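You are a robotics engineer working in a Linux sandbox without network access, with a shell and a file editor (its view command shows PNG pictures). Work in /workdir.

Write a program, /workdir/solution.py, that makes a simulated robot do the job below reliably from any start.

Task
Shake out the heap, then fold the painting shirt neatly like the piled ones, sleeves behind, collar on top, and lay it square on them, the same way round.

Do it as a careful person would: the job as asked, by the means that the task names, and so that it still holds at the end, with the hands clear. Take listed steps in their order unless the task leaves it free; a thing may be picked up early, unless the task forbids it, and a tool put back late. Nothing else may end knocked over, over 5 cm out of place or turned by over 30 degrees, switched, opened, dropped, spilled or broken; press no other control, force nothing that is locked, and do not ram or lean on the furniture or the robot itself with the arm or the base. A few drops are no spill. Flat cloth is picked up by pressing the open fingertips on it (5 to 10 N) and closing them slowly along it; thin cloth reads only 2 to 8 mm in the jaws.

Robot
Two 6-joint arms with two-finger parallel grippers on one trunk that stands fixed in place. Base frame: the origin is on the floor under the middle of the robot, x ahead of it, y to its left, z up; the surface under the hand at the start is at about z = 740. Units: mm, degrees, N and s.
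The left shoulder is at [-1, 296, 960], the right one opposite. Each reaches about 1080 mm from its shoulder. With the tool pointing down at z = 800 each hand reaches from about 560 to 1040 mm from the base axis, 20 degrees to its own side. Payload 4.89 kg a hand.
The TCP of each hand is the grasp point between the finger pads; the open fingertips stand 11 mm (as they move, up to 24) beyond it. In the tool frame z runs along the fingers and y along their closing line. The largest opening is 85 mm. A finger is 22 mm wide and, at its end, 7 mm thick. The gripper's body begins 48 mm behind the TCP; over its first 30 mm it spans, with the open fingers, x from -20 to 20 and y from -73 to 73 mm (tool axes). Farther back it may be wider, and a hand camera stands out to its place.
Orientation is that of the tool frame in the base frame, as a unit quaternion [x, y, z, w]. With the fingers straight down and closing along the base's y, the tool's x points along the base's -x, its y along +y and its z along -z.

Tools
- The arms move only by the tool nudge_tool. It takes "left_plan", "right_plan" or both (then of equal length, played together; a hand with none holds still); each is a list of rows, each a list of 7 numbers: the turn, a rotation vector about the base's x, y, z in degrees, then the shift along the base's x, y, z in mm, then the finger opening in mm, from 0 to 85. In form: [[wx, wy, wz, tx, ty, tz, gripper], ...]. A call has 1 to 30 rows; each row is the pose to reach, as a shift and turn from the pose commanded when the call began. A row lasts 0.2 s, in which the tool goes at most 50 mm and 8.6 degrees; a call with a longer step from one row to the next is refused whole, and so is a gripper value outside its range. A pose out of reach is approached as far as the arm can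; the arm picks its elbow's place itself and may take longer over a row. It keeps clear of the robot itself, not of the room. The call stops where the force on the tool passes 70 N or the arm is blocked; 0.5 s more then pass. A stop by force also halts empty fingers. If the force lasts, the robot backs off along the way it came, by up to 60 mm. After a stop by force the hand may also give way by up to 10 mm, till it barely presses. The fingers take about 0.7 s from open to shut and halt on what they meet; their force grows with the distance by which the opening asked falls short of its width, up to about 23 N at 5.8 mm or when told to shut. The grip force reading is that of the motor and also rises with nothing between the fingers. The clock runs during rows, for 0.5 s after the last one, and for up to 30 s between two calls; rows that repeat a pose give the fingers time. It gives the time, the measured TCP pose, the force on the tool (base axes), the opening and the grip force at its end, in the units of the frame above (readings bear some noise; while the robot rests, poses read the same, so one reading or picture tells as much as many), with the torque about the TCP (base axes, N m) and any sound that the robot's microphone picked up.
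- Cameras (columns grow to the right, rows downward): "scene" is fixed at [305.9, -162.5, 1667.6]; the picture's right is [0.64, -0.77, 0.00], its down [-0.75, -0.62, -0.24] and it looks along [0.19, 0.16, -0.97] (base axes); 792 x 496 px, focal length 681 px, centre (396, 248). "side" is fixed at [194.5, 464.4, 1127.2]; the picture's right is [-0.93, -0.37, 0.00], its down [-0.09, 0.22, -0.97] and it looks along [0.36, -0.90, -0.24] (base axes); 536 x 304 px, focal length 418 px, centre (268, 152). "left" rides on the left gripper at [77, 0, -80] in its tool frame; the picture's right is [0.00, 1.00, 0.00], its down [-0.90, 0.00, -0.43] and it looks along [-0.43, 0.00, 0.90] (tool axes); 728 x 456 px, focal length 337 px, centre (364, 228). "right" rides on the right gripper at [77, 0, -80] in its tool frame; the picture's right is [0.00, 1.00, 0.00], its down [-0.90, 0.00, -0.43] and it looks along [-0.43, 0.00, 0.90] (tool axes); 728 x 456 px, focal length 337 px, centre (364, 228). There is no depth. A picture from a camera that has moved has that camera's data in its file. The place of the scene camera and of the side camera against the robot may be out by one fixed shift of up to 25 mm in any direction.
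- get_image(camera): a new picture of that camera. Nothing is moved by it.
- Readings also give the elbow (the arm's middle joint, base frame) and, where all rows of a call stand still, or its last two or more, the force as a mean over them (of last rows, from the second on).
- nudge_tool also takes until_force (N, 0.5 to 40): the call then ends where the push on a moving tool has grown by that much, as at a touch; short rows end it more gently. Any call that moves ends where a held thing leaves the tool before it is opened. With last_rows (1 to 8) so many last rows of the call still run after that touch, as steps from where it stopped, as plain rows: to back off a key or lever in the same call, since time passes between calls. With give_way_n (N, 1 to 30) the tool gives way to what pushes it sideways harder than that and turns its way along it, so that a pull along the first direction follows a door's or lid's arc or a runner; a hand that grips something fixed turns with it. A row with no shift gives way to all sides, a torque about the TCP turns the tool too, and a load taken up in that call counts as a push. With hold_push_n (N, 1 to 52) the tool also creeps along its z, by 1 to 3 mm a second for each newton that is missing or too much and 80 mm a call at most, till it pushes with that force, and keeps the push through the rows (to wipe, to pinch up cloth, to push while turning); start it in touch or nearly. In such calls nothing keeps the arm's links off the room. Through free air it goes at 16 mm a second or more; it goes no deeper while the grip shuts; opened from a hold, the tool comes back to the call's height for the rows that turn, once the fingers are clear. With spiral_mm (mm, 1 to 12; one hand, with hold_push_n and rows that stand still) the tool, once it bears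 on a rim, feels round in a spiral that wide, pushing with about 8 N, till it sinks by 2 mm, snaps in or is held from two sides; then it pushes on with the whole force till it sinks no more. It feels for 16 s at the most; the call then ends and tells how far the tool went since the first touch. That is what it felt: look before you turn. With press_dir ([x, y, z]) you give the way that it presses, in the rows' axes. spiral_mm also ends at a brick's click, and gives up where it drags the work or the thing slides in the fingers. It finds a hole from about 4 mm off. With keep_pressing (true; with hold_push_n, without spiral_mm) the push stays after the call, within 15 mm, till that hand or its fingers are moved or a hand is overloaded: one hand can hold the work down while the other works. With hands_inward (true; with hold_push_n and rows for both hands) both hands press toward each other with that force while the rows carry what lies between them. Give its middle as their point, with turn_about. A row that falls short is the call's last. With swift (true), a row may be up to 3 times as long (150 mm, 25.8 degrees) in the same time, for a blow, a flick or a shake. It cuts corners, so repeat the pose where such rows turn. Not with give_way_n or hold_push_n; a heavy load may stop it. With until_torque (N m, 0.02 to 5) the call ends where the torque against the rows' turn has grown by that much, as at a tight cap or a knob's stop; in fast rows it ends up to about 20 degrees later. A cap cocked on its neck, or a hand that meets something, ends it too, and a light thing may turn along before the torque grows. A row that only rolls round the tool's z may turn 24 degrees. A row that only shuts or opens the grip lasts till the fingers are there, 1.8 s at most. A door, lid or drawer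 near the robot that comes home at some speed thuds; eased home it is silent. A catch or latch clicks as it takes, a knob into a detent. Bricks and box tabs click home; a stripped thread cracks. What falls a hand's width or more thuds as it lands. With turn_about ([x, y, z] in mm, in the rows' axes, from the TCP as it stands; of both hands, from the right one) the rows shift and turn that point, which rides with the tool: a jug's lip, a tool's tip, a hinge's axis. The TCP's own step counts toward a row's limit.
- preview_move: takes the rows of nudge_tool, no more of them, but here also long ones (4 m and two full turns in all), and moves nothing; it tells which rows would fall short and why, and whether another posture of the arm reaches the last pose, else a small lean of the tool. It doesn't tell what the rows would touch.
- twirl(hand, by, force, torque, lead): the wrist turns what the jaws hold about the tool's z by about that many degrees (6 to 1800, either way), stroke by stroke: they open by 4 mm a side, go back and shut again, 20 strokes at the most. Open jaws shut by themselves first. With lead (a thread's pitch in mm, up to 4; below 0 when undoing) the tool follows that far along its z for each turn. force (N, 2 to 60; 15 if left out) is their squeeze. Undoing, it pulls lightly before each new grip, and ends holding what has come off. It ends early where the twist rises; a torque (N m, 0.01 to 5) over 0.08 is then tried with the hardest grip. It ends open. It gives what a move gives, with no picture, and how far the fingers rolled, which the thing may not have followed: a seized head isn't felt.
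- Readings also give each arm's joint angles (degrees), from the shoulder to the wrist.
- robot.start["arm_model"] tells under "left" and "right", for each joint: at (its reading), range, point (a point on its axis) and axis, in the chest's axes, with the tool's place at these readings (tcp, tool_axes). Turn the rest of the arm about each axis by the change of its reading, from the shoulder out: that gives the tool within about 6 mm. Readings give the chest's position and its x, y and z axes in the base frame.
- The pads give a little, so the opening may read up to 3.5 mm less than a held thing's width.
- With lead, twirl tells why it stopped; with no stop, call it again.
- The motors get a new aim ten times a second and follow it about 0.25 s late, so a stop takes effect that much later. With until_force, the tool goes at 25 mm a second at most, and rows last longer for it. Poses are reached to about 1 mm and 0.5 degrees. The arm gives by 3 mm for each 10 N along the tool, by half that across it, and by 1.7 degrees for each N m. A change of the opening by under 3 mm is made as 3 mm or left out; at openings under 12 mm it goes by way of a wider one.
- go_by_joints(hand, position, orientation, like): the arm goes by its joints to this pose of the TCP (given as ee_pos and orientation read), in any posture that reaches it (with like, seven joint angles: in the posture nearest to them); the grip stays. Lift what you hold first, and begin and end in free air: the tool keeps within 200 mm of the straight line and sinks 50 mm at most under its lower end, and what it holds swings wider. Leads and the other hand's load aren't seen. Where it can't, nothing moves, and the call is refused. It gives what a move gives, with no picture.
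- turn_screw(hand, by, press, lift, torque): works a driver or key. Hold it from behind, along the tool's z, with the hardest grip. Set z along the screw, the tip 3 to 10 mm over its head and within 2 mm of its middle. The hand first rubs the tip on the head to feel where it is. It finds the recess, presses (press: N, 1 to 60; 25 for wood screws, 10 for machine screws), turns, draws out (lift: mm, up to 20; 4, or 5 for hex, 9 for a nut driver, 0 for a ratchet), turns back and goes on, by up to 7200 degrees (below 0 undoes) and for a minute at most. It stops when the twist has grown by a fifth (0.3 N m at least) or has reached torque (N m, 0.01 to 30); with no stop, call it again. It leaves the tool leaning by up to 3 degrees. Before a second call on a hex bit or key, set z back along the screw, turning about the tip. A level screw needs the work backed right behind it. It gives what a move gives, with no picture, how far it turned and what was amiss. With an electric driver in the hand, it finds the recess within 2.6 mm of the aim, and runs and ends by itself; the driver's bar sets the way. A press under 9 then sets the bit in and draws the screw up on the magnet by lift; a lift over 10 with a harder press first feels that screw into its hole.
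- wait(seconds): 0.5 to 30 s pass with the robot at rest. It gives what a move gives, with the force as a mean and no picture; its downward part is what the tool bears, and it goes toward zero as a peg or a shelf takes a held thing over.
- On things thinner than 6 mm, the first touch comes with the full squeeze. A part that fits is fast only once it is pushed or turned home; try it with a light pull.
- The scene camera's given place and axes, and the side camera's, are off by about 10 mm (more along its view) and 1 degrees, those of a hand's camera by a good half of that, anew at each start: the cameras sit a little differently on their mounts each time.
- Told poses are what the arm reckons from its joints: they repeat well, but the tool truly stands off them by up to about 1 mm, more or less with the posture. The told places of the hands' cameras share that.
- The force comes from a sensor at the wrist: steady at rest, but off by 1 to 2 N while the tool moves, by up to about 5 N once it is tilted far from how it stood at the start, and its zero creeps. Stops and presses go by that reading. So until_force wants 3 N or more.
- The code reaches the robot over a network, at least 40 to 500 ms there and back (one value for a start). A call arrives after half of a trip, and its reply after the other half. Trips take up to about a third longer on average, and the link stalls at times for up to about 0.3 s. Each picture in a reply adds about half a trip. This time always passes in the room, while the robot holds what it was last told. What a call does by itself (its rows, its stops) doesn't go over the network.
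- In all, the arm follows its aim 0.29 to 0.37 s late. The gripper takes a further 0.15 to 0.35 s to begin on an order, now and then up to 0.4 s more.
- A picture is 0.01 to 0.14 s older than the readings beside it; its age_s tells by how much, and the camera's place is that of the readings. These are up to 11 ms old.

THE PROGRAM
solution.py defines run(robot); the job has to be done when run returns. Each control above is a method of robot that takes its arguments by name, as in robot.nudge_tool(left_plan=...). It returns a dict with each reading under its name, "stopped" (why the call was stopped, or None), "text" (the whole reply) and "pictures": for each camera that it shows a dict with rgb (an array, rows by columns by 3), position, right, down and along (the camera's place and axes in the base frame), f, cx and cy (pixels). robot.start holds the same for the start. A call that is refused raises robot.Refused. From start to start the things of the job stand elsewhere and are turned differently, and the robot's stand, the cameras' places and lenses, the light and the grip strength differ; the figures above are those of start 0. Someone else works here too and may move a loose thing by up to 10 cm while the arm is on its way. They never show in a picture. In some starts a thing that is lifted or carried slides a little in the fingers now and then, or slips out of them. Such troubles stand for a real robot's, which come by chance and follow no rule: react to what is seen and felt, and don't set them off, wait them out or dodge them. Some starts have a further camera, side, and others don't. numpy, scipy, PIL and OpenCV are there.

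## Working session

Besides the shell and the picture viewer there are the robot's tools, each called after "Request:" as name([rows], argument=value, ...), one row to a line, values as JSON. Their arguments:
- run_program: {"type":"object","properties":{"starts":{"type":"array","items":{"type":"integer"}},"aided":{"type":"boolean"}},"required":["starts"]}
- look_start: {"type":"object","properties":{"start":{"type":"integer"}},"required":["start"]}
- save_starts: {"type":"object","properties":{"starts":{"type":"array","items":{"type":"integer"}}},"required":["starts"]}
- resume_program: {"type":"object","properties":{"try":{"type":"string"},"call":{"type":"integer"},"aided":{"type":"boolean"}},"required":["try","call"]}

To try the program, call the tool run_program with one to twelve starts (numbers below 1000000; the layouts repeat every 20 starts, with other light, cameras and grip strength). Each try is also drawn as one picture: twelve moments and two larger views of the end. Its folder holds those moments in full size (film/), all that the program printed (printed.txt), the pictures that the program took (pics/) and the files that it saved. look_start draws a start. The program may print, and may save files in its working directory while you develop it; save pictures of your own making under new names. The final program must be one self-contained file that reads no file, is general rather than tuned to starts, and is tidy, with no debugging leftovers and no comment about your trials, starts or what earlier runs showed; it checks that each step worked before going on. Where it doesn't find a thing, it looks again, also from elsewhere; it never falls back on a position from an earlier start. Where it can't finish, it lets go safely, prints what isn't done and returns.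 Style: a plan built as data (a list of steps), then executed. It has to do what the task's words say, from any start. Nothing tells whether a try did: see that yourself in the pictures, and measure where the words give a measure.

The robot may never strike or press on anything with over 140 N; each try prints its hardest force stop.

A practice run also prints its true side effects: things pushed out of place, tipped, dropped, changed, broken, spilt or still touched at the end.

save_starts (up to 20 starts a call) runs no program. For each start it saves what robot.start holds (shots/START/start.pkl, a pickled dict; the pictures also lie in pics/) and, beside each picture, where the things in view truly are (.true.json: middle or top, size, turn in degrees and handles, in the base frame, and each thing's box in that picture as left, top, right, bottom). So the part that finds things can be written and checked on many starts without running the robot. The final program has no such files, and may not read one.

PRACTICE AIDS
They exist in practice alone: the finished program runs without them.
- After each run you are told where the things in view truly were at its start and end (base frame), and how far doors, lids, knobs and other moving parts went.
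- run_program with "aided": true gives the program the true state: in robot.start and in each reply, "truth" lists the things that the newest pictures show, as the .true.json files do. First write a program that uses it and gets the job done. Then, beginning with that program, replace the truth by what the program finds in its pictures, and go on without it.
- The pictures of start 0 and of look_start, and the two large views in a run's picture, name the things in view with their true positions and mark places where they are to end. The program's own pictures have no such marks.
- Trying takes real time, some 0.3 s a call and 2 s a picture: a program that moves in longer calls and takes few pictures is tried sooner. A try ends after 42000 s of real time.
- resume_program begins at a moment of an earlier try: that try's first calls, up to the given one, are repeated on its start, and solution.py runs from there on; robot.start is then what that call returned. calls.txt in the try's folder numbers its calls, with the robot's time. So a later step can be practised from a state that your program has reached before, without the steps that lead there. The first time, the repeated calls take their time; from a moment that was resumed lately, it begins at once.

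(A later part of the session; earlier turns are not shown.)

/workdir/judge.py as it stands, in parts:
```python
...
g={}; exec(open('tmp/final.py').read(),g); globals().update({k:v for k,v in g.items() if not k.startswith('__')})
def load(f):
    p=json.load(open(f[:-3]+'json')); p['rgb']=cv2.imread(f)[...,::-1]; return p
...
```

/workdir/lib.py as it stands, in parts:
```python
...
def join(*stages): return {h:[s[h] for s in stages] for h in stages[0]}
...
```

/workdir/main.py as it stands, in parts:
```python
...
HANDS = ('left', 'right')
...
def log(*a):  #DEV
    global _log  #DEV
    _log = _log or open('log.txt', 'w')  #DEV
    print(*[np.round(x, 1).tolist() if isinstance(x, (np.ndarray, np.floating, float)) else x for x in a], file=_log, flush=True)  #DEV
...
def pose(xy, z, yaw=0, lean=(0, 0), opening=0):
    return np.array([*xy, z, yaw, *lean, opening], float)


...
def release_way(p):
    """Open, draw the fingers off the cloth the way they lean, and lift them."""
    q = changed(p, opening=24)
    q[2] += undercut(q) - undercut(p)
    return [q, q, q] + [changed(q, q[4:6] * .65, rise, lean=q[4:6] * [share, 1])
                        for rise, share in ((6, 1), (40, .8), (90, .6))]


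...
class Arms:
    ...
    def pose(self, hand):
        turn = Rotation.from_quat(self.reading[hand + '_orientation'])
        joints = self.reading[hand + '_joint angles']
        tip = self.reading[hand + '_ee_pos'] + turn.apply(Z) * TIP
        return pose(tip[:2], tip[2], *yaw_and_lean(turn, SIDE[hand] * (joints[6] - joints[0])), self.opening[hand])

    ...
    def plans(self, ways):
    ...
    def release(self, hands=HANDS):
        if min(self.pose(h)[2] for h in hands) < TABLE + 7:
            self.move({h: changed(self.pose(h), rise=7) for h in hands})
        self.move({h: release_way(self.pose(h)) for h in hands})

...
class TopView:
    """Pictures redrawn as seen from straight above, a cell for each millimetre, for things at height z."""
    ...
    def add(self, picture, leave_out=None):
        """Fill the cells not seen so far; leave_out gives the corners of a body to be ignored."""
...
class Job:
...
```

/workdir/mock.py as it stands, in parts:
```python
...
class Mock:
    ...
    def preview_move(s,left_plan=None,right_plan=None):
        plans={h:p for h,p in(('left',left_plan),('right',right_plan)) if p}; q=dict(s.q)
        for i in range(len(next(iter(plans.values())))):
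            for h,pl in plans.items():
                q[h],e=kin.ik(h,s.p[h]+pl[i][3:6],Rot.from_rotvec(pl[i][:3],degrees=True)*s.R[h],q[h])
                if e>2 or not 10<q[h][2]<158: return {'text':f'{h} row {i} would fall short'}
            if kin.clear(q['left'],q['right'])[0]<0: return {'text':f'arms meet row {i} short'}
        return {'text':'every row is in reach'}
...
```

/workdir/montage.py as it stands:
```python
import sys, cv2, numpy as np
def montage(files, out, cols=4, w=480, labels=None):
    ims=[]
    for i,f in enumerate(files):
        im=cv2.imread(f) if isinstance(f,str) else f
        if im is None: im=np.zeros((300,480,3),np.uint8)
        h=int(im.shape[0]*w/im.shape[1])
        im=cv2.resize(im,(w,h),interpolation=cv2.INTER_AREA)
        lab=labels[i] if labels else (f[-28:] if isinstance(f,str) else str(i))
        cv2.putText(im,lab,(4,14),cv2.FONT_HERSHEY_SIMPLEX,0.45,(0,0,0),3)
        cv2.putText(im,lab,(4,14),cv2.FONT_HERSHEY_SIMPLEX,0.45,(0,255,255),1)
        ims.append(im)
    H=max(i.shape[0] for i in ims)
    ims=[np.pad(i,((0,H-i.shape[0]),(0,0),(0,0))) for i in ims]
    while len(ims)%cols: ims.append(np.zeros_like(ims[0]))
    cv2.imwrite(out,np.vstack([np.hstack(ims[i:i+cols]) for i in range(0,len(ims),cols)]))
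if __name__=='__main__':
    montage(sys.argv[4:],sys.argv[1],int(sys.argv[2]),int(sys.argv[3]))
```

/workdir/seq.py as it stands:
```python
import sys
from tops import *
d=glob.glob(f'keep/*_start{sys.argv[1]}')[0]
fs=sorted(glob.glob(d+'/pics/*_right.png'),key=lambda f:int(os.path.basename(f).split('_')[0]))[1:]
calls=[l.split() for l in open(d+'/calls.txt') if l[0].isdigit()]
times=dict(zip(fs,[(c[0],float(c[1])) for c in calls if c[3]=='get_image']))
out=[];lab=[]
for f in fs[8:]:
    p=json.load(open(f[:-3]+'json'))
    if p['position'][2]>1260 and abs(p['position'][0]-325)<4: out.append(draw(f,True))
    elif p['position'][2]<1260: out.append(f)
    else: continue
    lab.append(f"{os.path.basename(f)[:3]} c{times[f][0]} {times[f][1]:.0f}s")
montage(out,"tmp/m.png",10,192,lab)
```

View /workdir/runs/040_start8164/film.png

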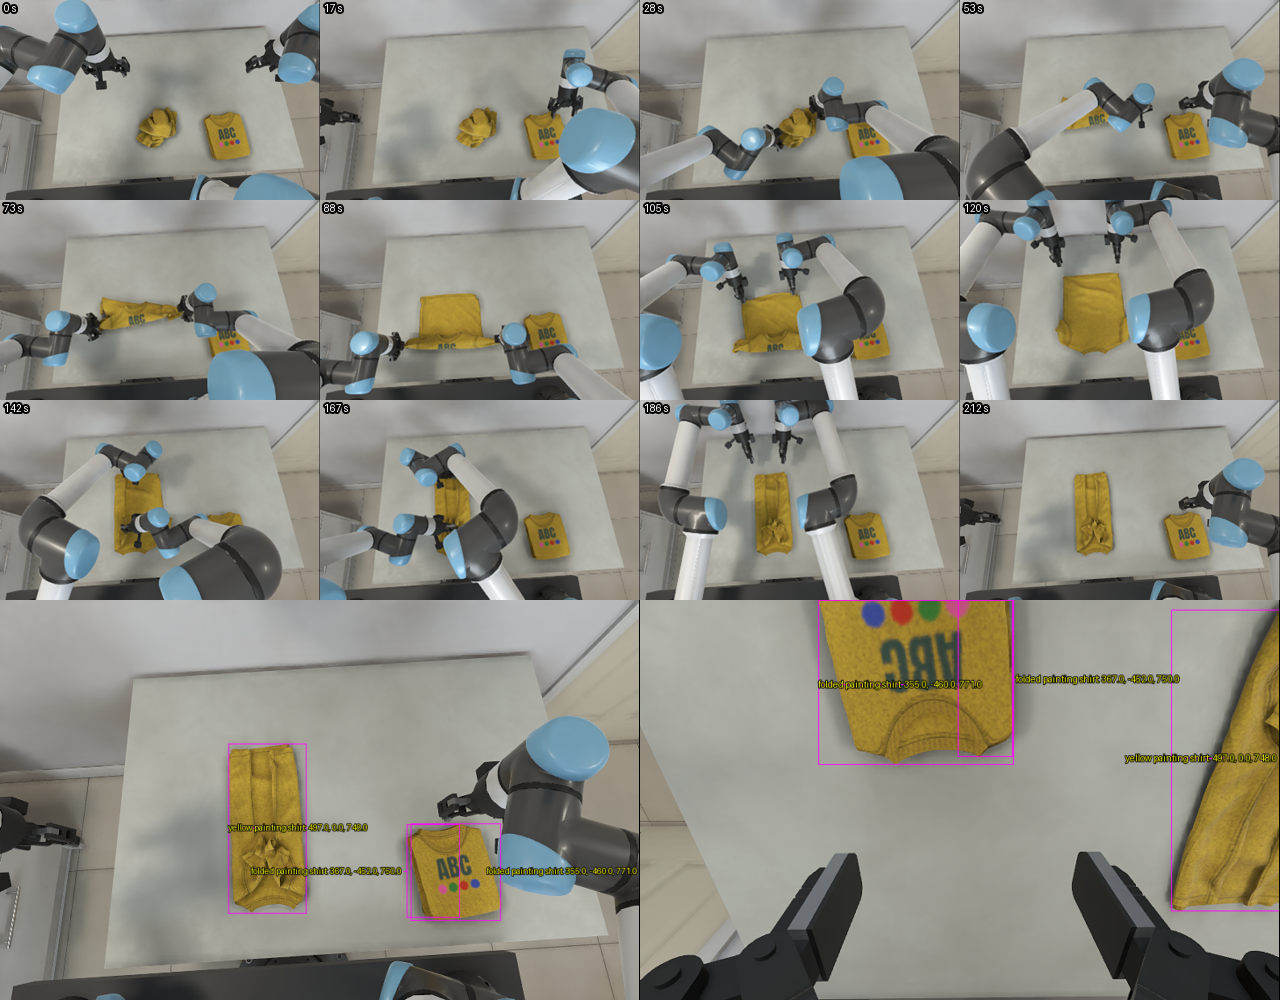

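View /workdir/tmp/j040.png

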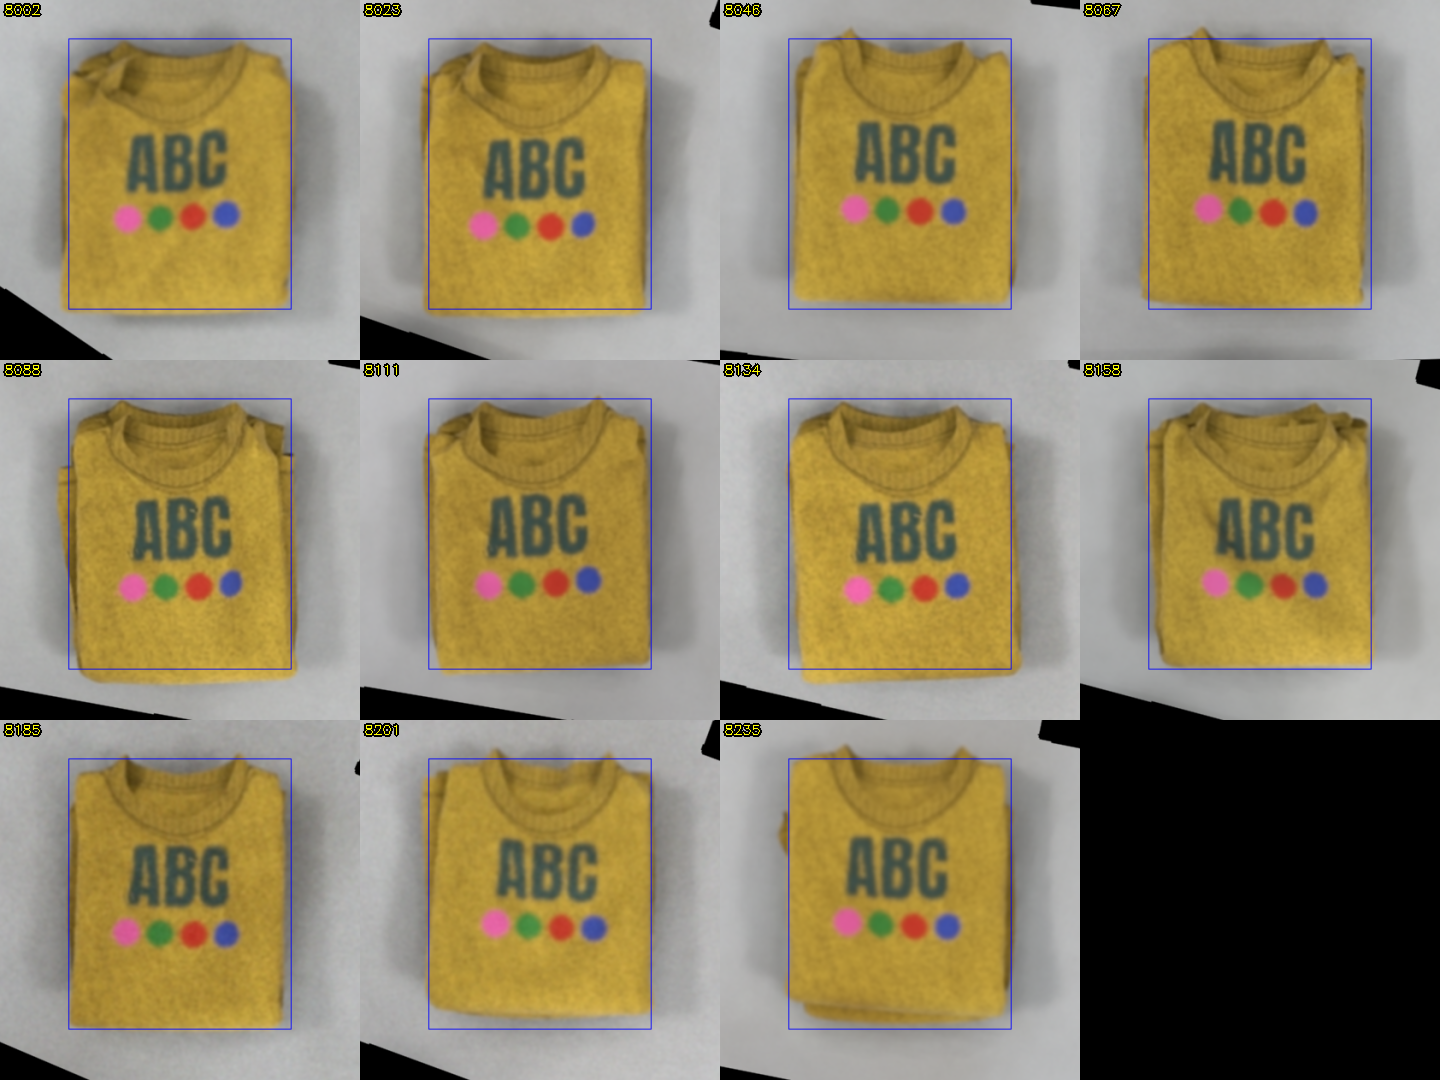

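```bash
cd /workdir && grep -n '#DEV' main.py; cat tops.py; cat judge.py; cat runs/040_start8164/pics/135_right.json; ls
```

```text
44:_log = None  #DEV
45:def log(*a):  #DEV
46:    global _log  #DEV
47:    _log = _log or open('log.txt', 'w')  #DEV
48:    print(*[np.round(x, 1).tolist() if isinstance(x, (np.ndarray, np.floating, float)) else x for x in a], file=_log, flush=True)  #DEV
261:                self.say('STUCK')  #DEV
264:                self.say('STOPPED')  #DEV
269:                    self.say('SHORT'); log(way[-1], self.reading['text'][-900:])  #DEV
279:        if 'short' in text: log('   preview', text[:150])  #DEV
285:                log('   choice', choice)  #DEV
296:            log('      settled', *[f"{self.pose(h)[2]:.1f} {self.reading[h+'_wrist_force'][2]}" for h in grips])  #DEV
301:        self.say('pinched')  #DEV
319:        for t in reply.get('truth') or []:  #DEV
320:            if 'own_corners' in t and t['top_z'] != 851: log('   truth', *[np.array(t[k]).astype(int).tolist() for k in ('own_corners', 'neck')], t['lies_open'], t['top_z'])  #DEV
322:    def say(self, tag):  #DEV
323:        l = self.reading  #DEV
324:        log(f"[{tag}] t={l['time']} {(l.get('stopped') or '')[:90]}", *[f"{h[0]}:{np.round(self.pose(h)[:6]).astype(int).tolist()} F{l[h+'_wrist_force']} g{self.width(h)}" for h in HANDS])  #DEV
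512:    log('   hem', hem if hem is not None else None, best)  #DEV
570:        import os; self.n = int(os.getcwd().split('start')[-1]) if 'start' in os.getcwd() else 6  #DEV
592:        self.shots = getattr(self, 'shots', 0) + 1  #DEV
593:        cv2.imwrite(f'top{self.shots:02d}.jpg', np.clip(view.rgb[650:1250, 110:710, ::-1], 0, 255).astype(np.uint8).transpose(1, 0, 2)[::-1, ::-1])  #DEV
612:        log('   pile', self.pile.origin, heading(up), self.pile_top)  #DEV
656:        log('   mount', len(sights), np.round(mount, 2).tolist(), dots, round(pixel_error, 2))  #DEV
702:        log('   ends', *ends, turn)  #DEV
723:        self.fault('hang')  #DEV
725:        arms.say('taut')  #DEV
745:        arms.say('laid')  #DEV
764:        arms.say('turned')  #DEV
789:        log('   flat?', shirt.origin, heading(shirt.up), heading(up), length, np.min(body), np.max(body), np.array(sleeves))  #DEV
818:            log('   handed', right if right is not None else None, heading(line))  #DEV
838:        self.fault('fold', chosen)  #DEV
840:        arms.say('folded')  #DEV
856:        log('   frame', shirt.origin, heading(shirt.up), self.length)  #DEV
863:        log('   edges', edges[:, ::3].astype(int).tolist())  #DEV
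877:        log('   side', side, *[shirt.of(p) for p in spots.values()])  #DEV
953:        arms.say('pushed')  #DEV
962:            log('   off by', u, v, heading(goal.up) - heading(self.pile.up))  #DEV
998:        arms.say('taut')  #DEV
1012:        self.fault('carry')  #DEV
1015:        arms.say('laid')  #DEV
1027:        log('   stacked', np.array(self.top_print), np.array([u.min(), u.max(), v.min(), v.max()]))  #DEV
1028:        grid = np.stack(np.meshgrid(np.arange(-60, 290, .7), np.arange(175, -175, -.7), indexing='ij'), -1)  #DEV
1029:        xy = (self.pile.origin - self.pile.up * grid[..., :1] + self.pile.across * grid[..., 1:] - MAP_ORIGIN).astype(np.float32)  #DEV
1030:        im = np.clip(cv2.remap(view.rgb, xy[..., 0], xy[..., 1], cv2.INTER_LINEAR)[..., ::-1], 0, 255).astype(np.uint8).copy()  #DEV
1031:        self.finals = getattr(self, 'finals', 0) + 1; cv2.rectangle(im, (int(80.5 / .7), int(60 / .7)), (int(269.5 / .7), int(289 / .7)), (255, 0, 0), 1); cv2.imwrite(f'final{self.finals}.jpg', im)  #DEV
1038:        log('   collar', likeness(view.collar(self.pile), self.pile_collar) * 100)  #DEV
1041:        self.fault('check')  #DEV
1046:            if self.on_pile: self.check_stack()  #DEV
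1095:    def fault(self, where, ways=None):  #DEV
1096:        self.seen = getattr(self, 'seen', {}); self.seen[where] = self.seen.get(where, 0) + 1  #DEV
1097:        hand = FAULTS.get(self.n, {}).get((where, self.seen[where]))  #DEV
1098:        if not hand: return  #DEV
1099:        log('FAULT', where, hand); self.faulted = True  #DEV
1100:        if ways: self.arms.move({h: w[:5] for h, w in ways.items()}, step=30)  #DEV
1101:        if hand in HANDS: self.arms.move({hand: [changed(self.arms.pose(hand), opening=30)] * 4})  #DEV
1102:        raise Trouble('injected')  #DEV
1103:FAULTS = {}  #DEV
1130:                log('==', name, job.arms.reading['time'])  #DEV
1131:                if step == 2 and getattr(job, 'faulted', False) and job.n in STOP_AFTER: return  #DEV
1137:            log('TROUBLE', failure)  #DEV
1138:            if isinstance(trouble, robot.Refused): import traceback; log(traceback.format_exc())  #DEV
1149:STOP_AFTER = ()  #DEV
1150:TIME_LIMIT = 700  #DEV
import sys
from judge import *
def tops(d):
    out=[]
    for f in sorted(glob.glob(d+'/pics/*_right.png'))[8:]:
        p=json.load(open(f[:-3]+'json'))
        if p['position'][2]>1260 and abs(p['position'][0]-325)<4: out.append(f)
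    return out
def draw(f,big=False):
    v=TopView(np.zeros(6),750).add(load(f))
    r=v.rgb[650:1250,100:700] if big else v.rgb[790:1130,140:480]
    im=np.clip(r[...,::-1],0,255).astype(np.uint8).transpose(1,0,2)[::-1,::-1]
    n='tmp/q'+f.split('start')[1].split('/')[0]+'_'+f.split('/')[-1][:3]+'.png'; cv2.imwrite(n,im); return n
if __name__=='__main__':
    out=[]
    for a in sys.argv[1:]:
        n,k=a.split(':'); out+=[draw(f) for f in tops(glob.glob(f'keep/*_start{n}')[0])[-int(k):]]
    montage(out,'tmp/m.png',5,340,[o[5:-4] for o in out])
import sys,glob,json,cv2,numpy as np,os
from multiprocessing import Pool
from montage import montage
g={}; exec(open('tmp/final.py').read(),g); globals().update({k:v for k,v in g.items() if not k.startswith('__')})
def load(f):
    p=json.load(open(f[:-3]+'json')); p['rgb']=cv2.imread(f)[...,::-1]; return p
def one(d):
    fs=sorted(glob.glob(d+'/pics/*_right.png'),key=lambda f:int(os.path.basename(f).split('_')[0]))[1:]
    m0=np.zeros(6); sights=[]; first=None
    for f in fs[:8]:
        p=load(f)
        if p['position'][2]>1260: continue
        rows=TopView(m0,777).add(p).dot_rows()
        if rows:
            dots=np.c_[min(rows,key=lambda r:r[0,1]),[777]*4]; first=dots if first is None else first
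            sights.append((p,project(p,m0,dots)))
    mount,dots,err=fit_mount(sights,first); top=dots[:,2].mean()
    views=[f for f in fs[8:] if abs(json.load(open(f[:-3]+'json'))['position'][2]-top-470)<8]
    num=[int(os.path.basename(f).split('_')[0]) for f in views]
    allnum=[int(os.path.basename(f).split('_')[0]) for f in fs]
    lastlook=max(n for n in allnum if n not in num)
    views=[v for v,n in zip(views,num) if n>lastlook] if sum(n>lastlook for n in num)>1 else views[-2:]
    def row(f,z):
        r=TopView(mount,z).add(load(f)).dot_rows(); return min(r,key=lambda r:r[0,1]) if r else None
    allv=[f for f in fs[8:] if int(os.path.basename(f).split('_')[0]) in num]
    # bare pile pictures have the rigid print, whose letters sit at the same place relative to the dots
    def patch(f,z,fr,mm=.7):
        v=TopView(mount,z).add(load(f))
        grid=np.stack(np.meshgrid(np.arange(-60,290,mm),np.arange(175,-175,-mm),indexing='ij'),-1)
        xy=(fr.origin-fr.up*grid[...,:1]+fr.across*grid[...,1:]-MAP_ORIGIN).astype(np.float32)
        return v,cv2.remap(v.rgb,xy[...,0],xy[...,1],cv2.INTER_LINEAR)
    def frame(r):
        up=toward(heading(r[3]-r[0])+90); return Frame(r.mean(0)+up*DOTS_U-perp(up)*DOTS_V,up)
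    calls=[l.split() for l in open(d+'/calls.txt') if l[0].isdigit()]
    times=dict(zip(fs,[float(c[1]) for c in calls if c[3]=='get_image']))
    no=lambda f:int(os.path.basename(f).split('_')[0])
    idx=dict(zip(fs,[i for i,c in enumerate(calls) if c[3]=='get_image']))
    moves=lambda a,b:sum(c[3]=='nudge_tool' for c in calls[idx[a]:idx[b]])
    k=max([i for i in range(len(allv)-1) if moves(allv[i],allv[i+1])>=10],default=len(allv)-1)
    cv2.imwrite('tmp/b'+d.split('start')[1]+'.png',np.clip(patch(allv[k],top,frame(row(allv[k],top)))[1][...,::-1],0,255).astype(np.uint8))
    if k==len(allv)-1: return d+' no stack',None
    fr=frame(row(allv[k],top)); kb=k; k+=1
    while row(allv[k],top+22) is None and k<len(allv)-1: k+=1
    r=row(allv[k],top+22); v,im=patch(allv[k],top+22,fr)
    U,V=fr.of(max(v.outlines(),key=lambda o:depth(o,r.mean(0)))).T
    im=np.clip(im[...,::-1],0,255).astype(np.uint8).copy()
    cv2.imwrite('tmp/s'+d.split('start')[1]+'.png',im)
    cv2.rectangle(im,(int(84/.7),int(60/.7)),(int(266/.7),int(281/.7)),(255,0,0),1)
    out='tmp/j'+d.split('start')[1]+'.png'; cv2.imwrite(out,im[40:-40,40:-40])
    du,dv=fr.of(r.mean(0))
    class A:
        pics=[load(allv[kb]),load(allv[k])]
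        def reaches(s,w): return True
        def fly(s,**k): pass
        def picture(s): return s.pics.pop(0)
    J=Job.__new__(Job); J.arms=A(); J.mount=mount; J.pile=fr; J.pile_top=top; J.top_print=BARE_PRINT
    J.look_at_pile(); verdict=f'collar {likeness(v.collar(J.pile),J.pile_collar):.2f}'
    try: J.check_stack()
    except Trouble as t: verdict+=' '+str(t)
    return f"{d[5:]} dots {du-DOTS_U:+.0f} {dv-DOTS_V:+.0f} turn {wrap(heading(r[3]-r[0])+90-heading(fr.up)):+.1f} u {U.min():.0f}..{U.max():.0f} v {V.min():.0f}..{V.max():.0f} size {np.ptp(U):.0f}x{np.ptp(V):.0f} {verdict} printed: {open(d+'/printed.txt').read().strip()[:80]!r}",out
if __name__=='__main__':
    ds=sorted(glob.glob(f'runs/{sys.argv[1]}_*'))
    with Pool(2) as p: R=p.map(one,ds)
    for s,_ in R: print(s)
    montage([f for _,f in R if f],'tmp/m.png',4,360,[f[5:-4] for _,f in R if f])
{"position": [325.5, 0.1, 1271.5], "right": [-0.0017, 1.0, -0.0045], "down": [0.9032, 0.0035, 0.4291], "along": [0.4291, -0.0034, -0.9032], "f": 337.4, "cx": 364.0, "cy": 228.0, "age_s": 0.037}base.py
exp.py
exp_pinch.py
exp_prev.py
eye.py
fold.py
geo.py
hems.py
judge.py
keep
kin.py
last.py
lib.py
main.py
main_v1.py
main_v10.py
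main_v11.py
main_v12.py
main_v13.py
main_v2.py
main_v3.py
main_v4.py
main_v5.py
main_v6.py
main_v7.py
main_v8.py
main_v9.py
mock.py
mock3.py
montage.py
pics
rep.py
runs
seq.py
shape.py
sheet.py
shots
solution.py
solution_035.py
solution_036.py
solution_037.py
solution_039.py
start0
stats.py
t_band.py
t_carry.py
t_carry2.py
t_clear.py
t_clear2.py
t_collar.py
t_dry.py
t_dry2.py
t_hem.py
t_reach.py
t_rej.py
t_truth.py
tmp
tops.py
```

View /workdir/runs/040_start8164/film/10_186s.png

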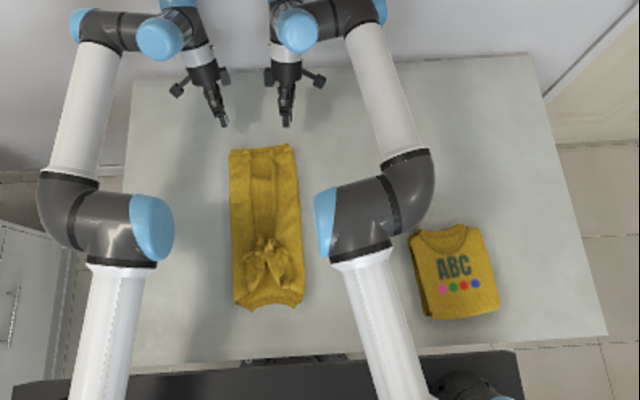

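```bash
cd /workdir && cp solution.py solution_040.py && cp main.py main_v14.py && cat tmp/final.py > solution.py && cat >> solution.py <<'E'


def run(robot):
    job = Job(robot); arms = job.arms
    np.set_printoptions(precision=1, suppress=True)
    print(robot.start['text'][:2500])
    print([arms.pose(h) for h in HANDS])
    ways = {h: release_way(arms.pose(h)) for h in HANDS}
    print(robot.preview_move(**arms.plans(ways))['text'][:1500])
    try:
        arms.release()
    except Trouble as t:
        print('T', t)
    print(arms.reading['text'][:2500])
    print([arms.pose(h) for h in HANDS])
E
```

```text
(no output)
```

Request:
resume_program(try="040_start8164", call=115, aided=false)

```text
start 8164: the program ran to its end; ended at 182 s after 2 calls; force stops 0; side effects: none; picture: runs/041_start8164/film.png
truly, at the start (base frame, mm): yellow painting shirt middle [417.0, -129.0, 772.0], its own corners (two of the hem, then the upper outer ends) [[496.0, -124.0, 741.0], [424.0, -133.0, 741.0], [368.0, -31.0, 741.0], [472.0, -206.0, 741.0]], the middle of its top edge [333.0, -107.0, 745.0], 20% lying open; folded painting shirt middle [355.0, -460.0, 771.0], turned -85.0 degrees; folded painting shirt middle [367.0, -452.0, 750.0], turned -87.0 degrees
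truly, at the end (base frame, mm): yellow painting shirt middle [497.0, 0.0, 748.0], its own corners (two of the hem, then the upper outer ends) [[718.0, 42.0, 754.0], [710.0, -28.0, 755.0], [424.0, -45.0, 758.0], [426.0, 36.0, 752.0]], the middle of its top edge [302.0, -12.0, 744.0], 52% lying open
time: 180.1
left_ee_pos: [755.8, 91.6, 805.5]
left_orientation: [0.586, 0.752, -0.237, -0.185]
left_wrist_force: [1.4, 0.3, 0.8]
left_moment: [0.02, 0.13, 0.01]
left_grip_width: 30.0
left_gripper_force: 0.0
left_joint angles: [10.8, 69.4, 0.0, 28.1, 65.1, 76.1, -69.2]
left_elbow: [449.9, 339.0, 1109.0]
right_ee_pos: [762.6, -68.9, 831.1]
right_orientation: [-0.625, 0.722, 0.226, -0.192]
right_wrist_force: [0.6, -1.2, 4.0]
right_moment: [0.08, -0.23, -0.07]
right_grip_width: 30.4
right_gripper_force: 0.1
right_joint angles: [13.0, 78.6, 0.0, 5.6, 51.6, 77.9, -72.3]
right_elbow: [464.0, -320.0, 1044.0]
right hand out of reach, approached as far as the arm can: row 1 (row 1: joint 3 at its end (1 is at the shoulder); short by 25.0 mm and 1.0 degrees)
left joints allow a turn about the tool's z of: [100.0, -240.0]
right joints allow a turn about the tool's z of: [240.0, -100.0]
chest position: [0.0, 0.1, 960.1]
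chest axes: [[1.0, 0.0, 0.0], [0.0, 1.0, 0.0], [0.0, 0.0, 1.0]]
[array([742.4,  88.2, 785.8, -75.9,  34. ,   8.5,  30. ]), array([749.2, -66.8, 811.3,  81.8,  34.1,  -5.3,  30.4])]
right hand would fall short: row 4 (row 4: joint 3 at its end (1 is at the shoulder); short by 21.0 mm and 0.0 degrees; another posture of the arm reaches the last pose)
T the left hand fell short
time: 181.6
left_ee_pos: [778.7, 96.8, 810.7]
left_orientation: [0.587, 0.753, -0.235, -0.185]
left_wrist_force: [0.6, 0.1, 0.4]
left_moment: [0.01, 0.06, 0.0]
left_grip_width: 24.2
left_gripper_force: 0.0
left_joint angles: [10.2, 77.1, 0.0, 11.8, 56.5, 76.4, -69.6]
left_elbow: [466.1, 340.1, 1054.8]
right_ee_pos: [764.3, -69.7, 830.0]
right_orientation: [-0.625, 0.723, 0.226, -0.191]
right_wrist_force: [0.1, -1.3, 3.7]
right_moment: [0.1, -0.26, -0.08]
right_grip_width: 24.6
right_gripper_force: 0.0
right_joint angles: [12.9, 80.1, 0.0, 2.5, 50.1, 77.9, -72.3]
right_elbow: [467.0, -319.9, 1033.1]
right hand out of reach, approached as far as the arm can: row 4 (row 4: joint 3 at its end (1 is at the shoulder); short by 21.0 mm and 0.0 degrees)
left joints allow a turn about the tool's z of: [100.0, -240.0]
right joints allow a turn about the tool's z of: [240.0, -100.0]
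chest position: [0.0, 0.1, 960.1]
chest axes: [[1.0, 0.0, -0.0001], [0.0, 1.0, 0.0], [0.0001, 0.0, 1.0]]
[array([765.4,  93.5, 791. , -75.9,  33.8,   8.3,  24. ]), array([750.9, -67.6, 810.2,  81.7,  34. ,  -5.4,  24. ])]
```

```bash
cd /workdir && cp solution_040.py solution.py; find . -name log.txt | wc -l; python3 - <<'E'
import glob,collections,re
C=collections.defaultdict(collections.Counter)
for f in sorted(glob.glob('/workdir/*/*/log.txt')):
    L=open(f).read().splitlines(); step=None
    for i,l in enumerate(L):
        if l.startswith('=='): step=' '.join(l.split()[1:-1])
        if l.startswith('[pinched]'):
            ch=next((L[j].split()[-1] for j in range(i-1,max(0,i-4),-1) if 'choice' in L[j]),None)
            bad='TROUBLE' in L[i+1] if i+1<len(L) else False
            C[step][(ch,bad)]+=1
for s,c in C.items(): print(s,sorted(c.items(),key=str))
E
cat kin.py | head -80
```

```text
147
None [((None, False), 99)]
shake the shirt out and spread it face down [(('12', False), 197), (('12', True), 1), (('30', False), 1), (('30', True), 1), (('35', False), 98), (('35', True), 11), (('6', False), 1)]
fold in the left side [(('35', False), 69), (('35', True), 1)]
fold in the right side [(('35', False), 68), (('35', True), 2)]
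fold the hem up to the collar [(('30', False), 2), (('35', False), 61), (('35', True), 2)]
lay the shirt on the pile [(('35', False), 65), (('35', True), 9)]
check that it lies square [((None, False), 2)]
import numpy as np, pickle
from scipy.spatial.transform import Rotation as Rot
from base import ori, tcp
M=pickle.load(open('/workdir/shots/1/start.pkl','rb'))['arm_model']
IDX=[0,1,3,4,5,6]
def fk(h,q):
    m=M[h]; R=np.eye(3); t=np.zeros(3); pts=[]; axs=[]
    for j,i in enumerate(IDX):
        p=np.array(m['point'][i]); a=np.array(m['axis'][i]); a=a/np.linalg.norm(a)
        pts.append(R@p+t+[0,0,960]); axs.append(R@a)
        Rj=Rot.from_rotvec(a*np.radians(q[j]-m['at'][i])).as_matrix()
        t=R@(p-Rj@p)+t; R=R@Rj
    return R@np.array(m['tcp'])+t+[0,0,960], R@np.array(m['tool_axes']).T, np.array(pts), np.array(axs)
def q0(h): return np.array([M[h]['at'][i] for i in IDX],float)
def ik(h,p,R,q=None):
    q=q0(h) if q is None else q.copy()
    pc,Rc,_,_=fk(h,q); v=(R*Rot.from_matrix(Rc).inv()).as_rotvec(); p=np.asarray(p,float)
    n=int(max(1,np.linalg.norm(p-pc)/60,np.linalg.norm(v)/.2))
    lo,hi=np.array([M[h]['range'][i] for i in IDX]).T
    for k in range(1,n+1):
        pt=pc+(p-pc)*k/n; Rt=Rot.from_rotvec(v*k/n)*Rot.from_matrix(Rc)
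        for it in range(4 if k<n else 25):
            P,Rm,pts,axs=fk(h,q)
            e=np.r_[pt-P,200*(Rt*Rot.from_matrix(Rm).inv()).as_rotvec()]
            if np.linalg.norm(e)<.1: break
            J=np.vstack([np.cross(axs,P-pts).T,200*axs.T])
            q=np.clip(q+np.degrees(np.clip(np.linalg.solve(J.T@J+100*np.eye(6),J.T@e),-.3,.3)),lo,hi)
    return q,np.linalg.norm(e)
def caps(h,q):
    P,R,p,a=fk(h,q); z=R[:,2]
    sh=p[1]; el_up=p[2]+a[1]*((sh-p[2])@a[1]); w1=p[3]; el_f=p[2]+a[1]*((w1-p[2])@a[1])
    return [('base',p[0]-[0,0,160],p[0]+[0,0,50],70),('sh',p[0],sh,68),('upper',sh,el_up,58),('elbow',el_up,el_f,62),('fore',el_f,w1,45),
            ('w1',w1,p[4],45),('w2',p[4],p[5],45),('w3',p[5]-z*20,P-z*110,42),('grip',P-z*110,P-z*40,42),('cam',P+R@[77,0,-80],P+R@[40,0,-100],25)]
def segd(a,b,c,d):
    s=np.linspace(0,1,15)[:,None]; A=a+(b-a)*s; B=c+(d-c)*s
    return np.linalg.norm(A[:,None]-B[None],axis=2).min()
def clear(ql,qr):
    return min((round(segd(a[1],a[2],b[1],b[2])-a[3]-b[3]),a[0],b[0]) for a in caps('left',ql) for b in caps('right',qr))
def selfclear(h,q):
    c=caps(h,q)
    return min((round(segd(a[1],a[2],b[1],b[2])-a[3]-b[3]),a[0],b[0]) for a in c[:3] for b in c[5:])
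def floor(h,q):
    return min((round(min(c[1][2],c[2][2])-c[3]-740),c[0]) for c in caps(h,q)[4:] if c[0]!='grip')
if __name__=='__main__':
    for far in ('right','left'):
        near='left' if far=='right' else 'right'
        for s in (1,-1):
            for (ys,yh,p) in ((210,145,30),(92,92,-15),(-15,50,-60)):
                R=ori(-90*s,p)
                qs={far:ik(far,tcp([590,-20+s*ys,750],R),R),near:ik(near,tcp([310,-20+s*yh,750],R),R)}
                print(far,s,p,clear(qs['left'][0],qs['right'][0]),*[(h,np.round(q[0]).astype(int).tolist(),round(q[1]),floor(h,q[0]),selfclear(h,q[0])) for h,q in qs.items()])
```

```bash
cd /workdir && for n in 8088 8111 8185; do python3 seq.py $n; cp tmp/m.png tmp/s_$n.png; done; python3 - <<'E'
from PIL import Image
ims=[Image.open(f'/workdir/tmp/s_{n}.png') for n in (8088,8111,8185)]
W=max(i.width for i in ims);H=sum(i.height+6 for i in ims)
o=Image.new('RGB',(W,H),(255,0,0));y=0
for i in ims:
    o.paste(i,(0,y));y+=i.height+6
o.save('/workdir/tmp/s_all.png');print(o.size)
E
```

```text
(1920, 1554)
```

View /workdir/tmp/s_all.png

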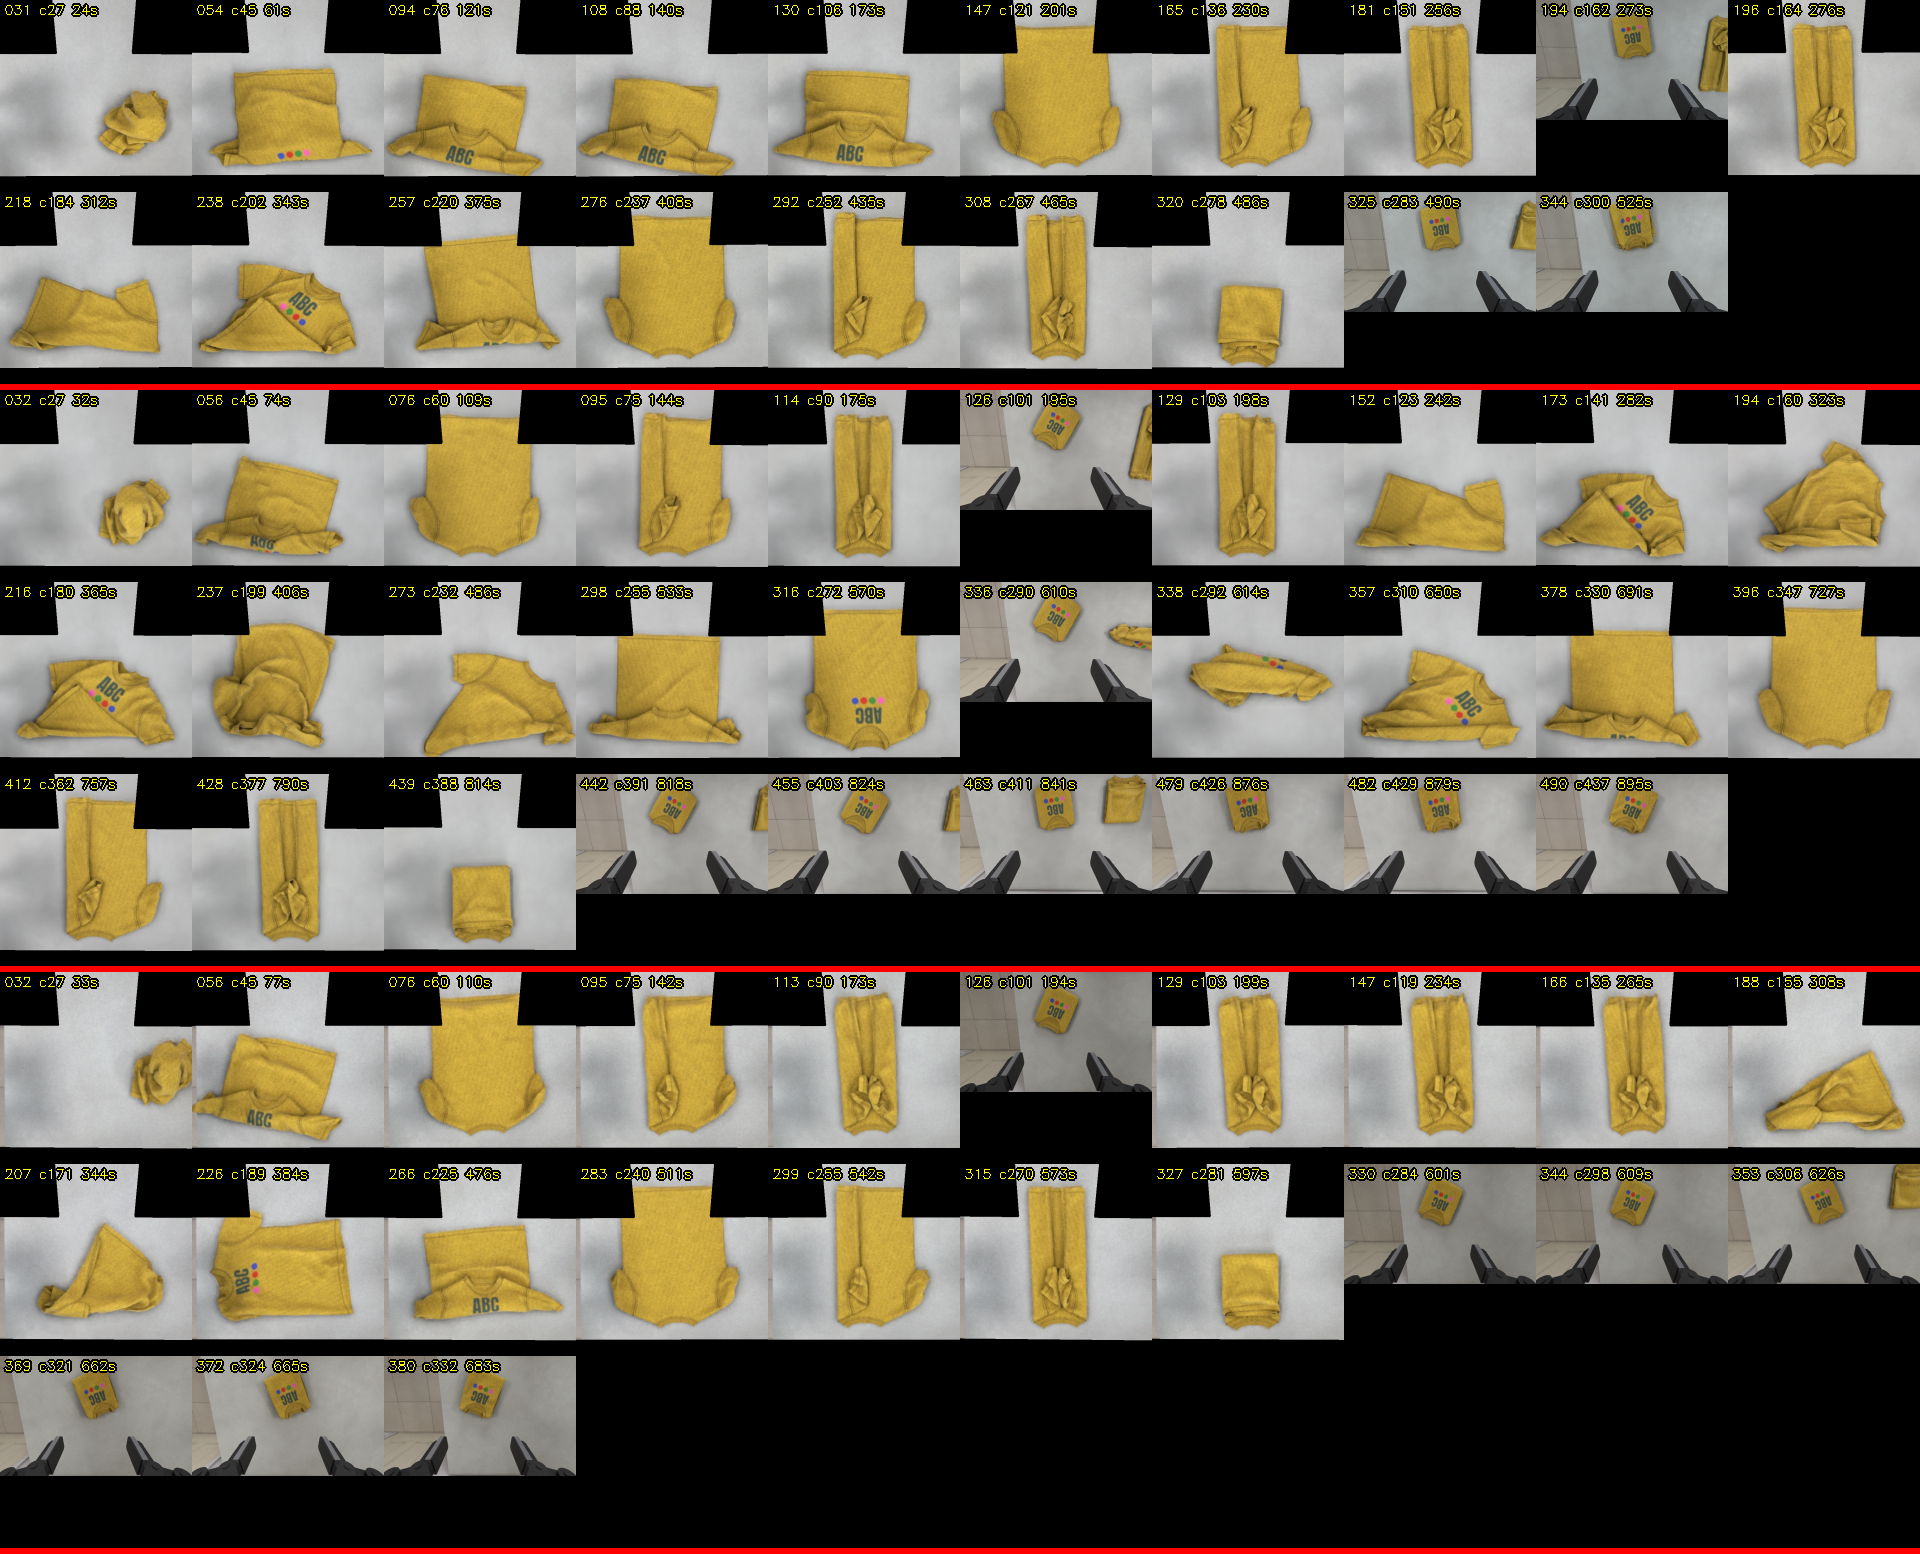

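```bash
cd /workdir && cat > t_h2.py <<'E'
from tops import *
sel=[('8088',['147','181','196']),('8111',['076','114','129']),('8185',['076','113','129']),('7044',['115','150','164']),('7065',['074','111','126']),('8088',['276','308','292']),('8111',['396','428','412']),('8185',['283','315','299'])]
rows=[]
for n,ks in sel:
    d=glob.glob(f'keep/*_start{n}')[0]; r=[]
    for k in ks:
        v=TopView(np.zeros(6),748).add(load(f'{d}/pics/{k}_right.png'))
        im=np.clip(v.rgb[760:1140,545:655,::-1]*1.15,0,255).astype(np.uint8).transpose(1,0,2)[::-1,::-1]
        im=cv2.resize(im,None,fx=1.6,fy=1.6,interpolation=cv2.INTER_CUBIC); cv2.putText(im,n+' '+k,(5,15),0,.5,(255,255,255),1); r.append(im)
    rows.append(np.hstack(r))
cv2.imwrite('tmp/m.png',np.vstack(rows))
E
python3 t_h2.py; grep -h -A3 'choice' */*/log.txt | head -0; python3 - <<'E'
import glob,re
for f in sorted(glob.glob('/workdir/*/*/log.txt')):
    L=open(f).read().splitlines(); step=None
    for i,l in enumerate(L):
        if l.startswith('=='): step=' '.join(l.split()[1:-1])
        if l.startswith('[pinched]') and step and 'hem up' in step: print(f.split('/')[-2],re.findall(r' g([\d.-]+)',l),end='; ')
E
```

```text
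023_start9 ['3.5', '2.3']; 024_start1 ['2.8', '2.8']; 024_start11 ['4.0', '2.9']; 024_start16 ['2.4', '1.2']; 024_start18 ['2.9', '2.4']; 024_start19 ['1.9', '3.0']; 024_start2 ['3.6', '3.1']; 024_start3 ['2.0', '1.5']; 024_start4 ['3.2', '2.3']; 024_start5 ['2.3', '2.8']; 024_start7 ['3.2', '2.8']; 024_start9 ['2.7', '2.7']; 027_start27 ['3.3', '3.0']; 027_start31 ['2.8', '3.5']; 027_start50 ['2.7', '2.7']; 027_start59 ['3.2', '2.9']; 027_start65 ['3.2', '1.7']; 027_start65 ['3.2', '1.7']; 027_start65 ['3.2', '1.7']; 027_start73 ['2.9', '2.9']; 027_start76 ['2.4', '2.9']; 029_start20 ['3.7', '3.1']; 029_start31 ['3.1', '3.1']; 029_start42 ['3.2', '2.8']; 029_start50 ['2.7', '2.7']; 029_start58 ['3.6', '4.0']; 029_start59 ['4.0', '3.2']; 029_start65 ['4.3', '3.2']; 029_start69 ['3.3', '1.9']; 029_start69 ['3.3', '2.2']; 029_start73 ['3.2', '2.0']; 029_start76 ['2.9', '2.9']; 029_start87 ['3.2', '3.2']; 029_start97 ['2.5', '2.5']; 030_start241 ['3.6', '2.0']; 030_start43 ['2.8', '2.8']; 030_start44 ['3.0', '3.0']; 030_start46 ['3.2', '3.2']; 030_start47 ['3.6', '3.2']; 030_start48 ['3.2', '2.8']; 030_start49 ['3.6', '2.9']; 030_start52 ['2.9', '3.2']; 030_start54 ['2.3', '2.3']; 030_start62 ['2.3', '2.9']; 030_start62 ['3.6', '4.0']; 030_start93 ['2.8', '2.0']; 030_start95 ['2.5', '1.5']; 030_start95 ['3.2', '2.9']; 031_start34 ['4.0', '4.3']; 031_start51 ['4.8', '4.4']; 031_start51 ['3.7', '4.4']; 031_start53 ['3.2', '3.6']; 031_start53 ['4.0', '3.6']; 031_start60 ['4.4', '4.4']; 031_start67 ['2.7', '2.7']; 031_start70 ['4.3', '4.1']; 031_start72 ['3.1', '3.7']; 031_start72 ['3.7', '3.7']; 031_start74 ['3.9', '3.6']; 031_start78 ['4.1', '4.1']; 031_start79 ['2.9', '2.9']; 031_start79 ['3.2', '3.2']; 031_start85 ['3.5', '3.5']; 031_start85 ['3.9', '3.5']; 031_start96 ['3.6',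 '4.3']; 
```

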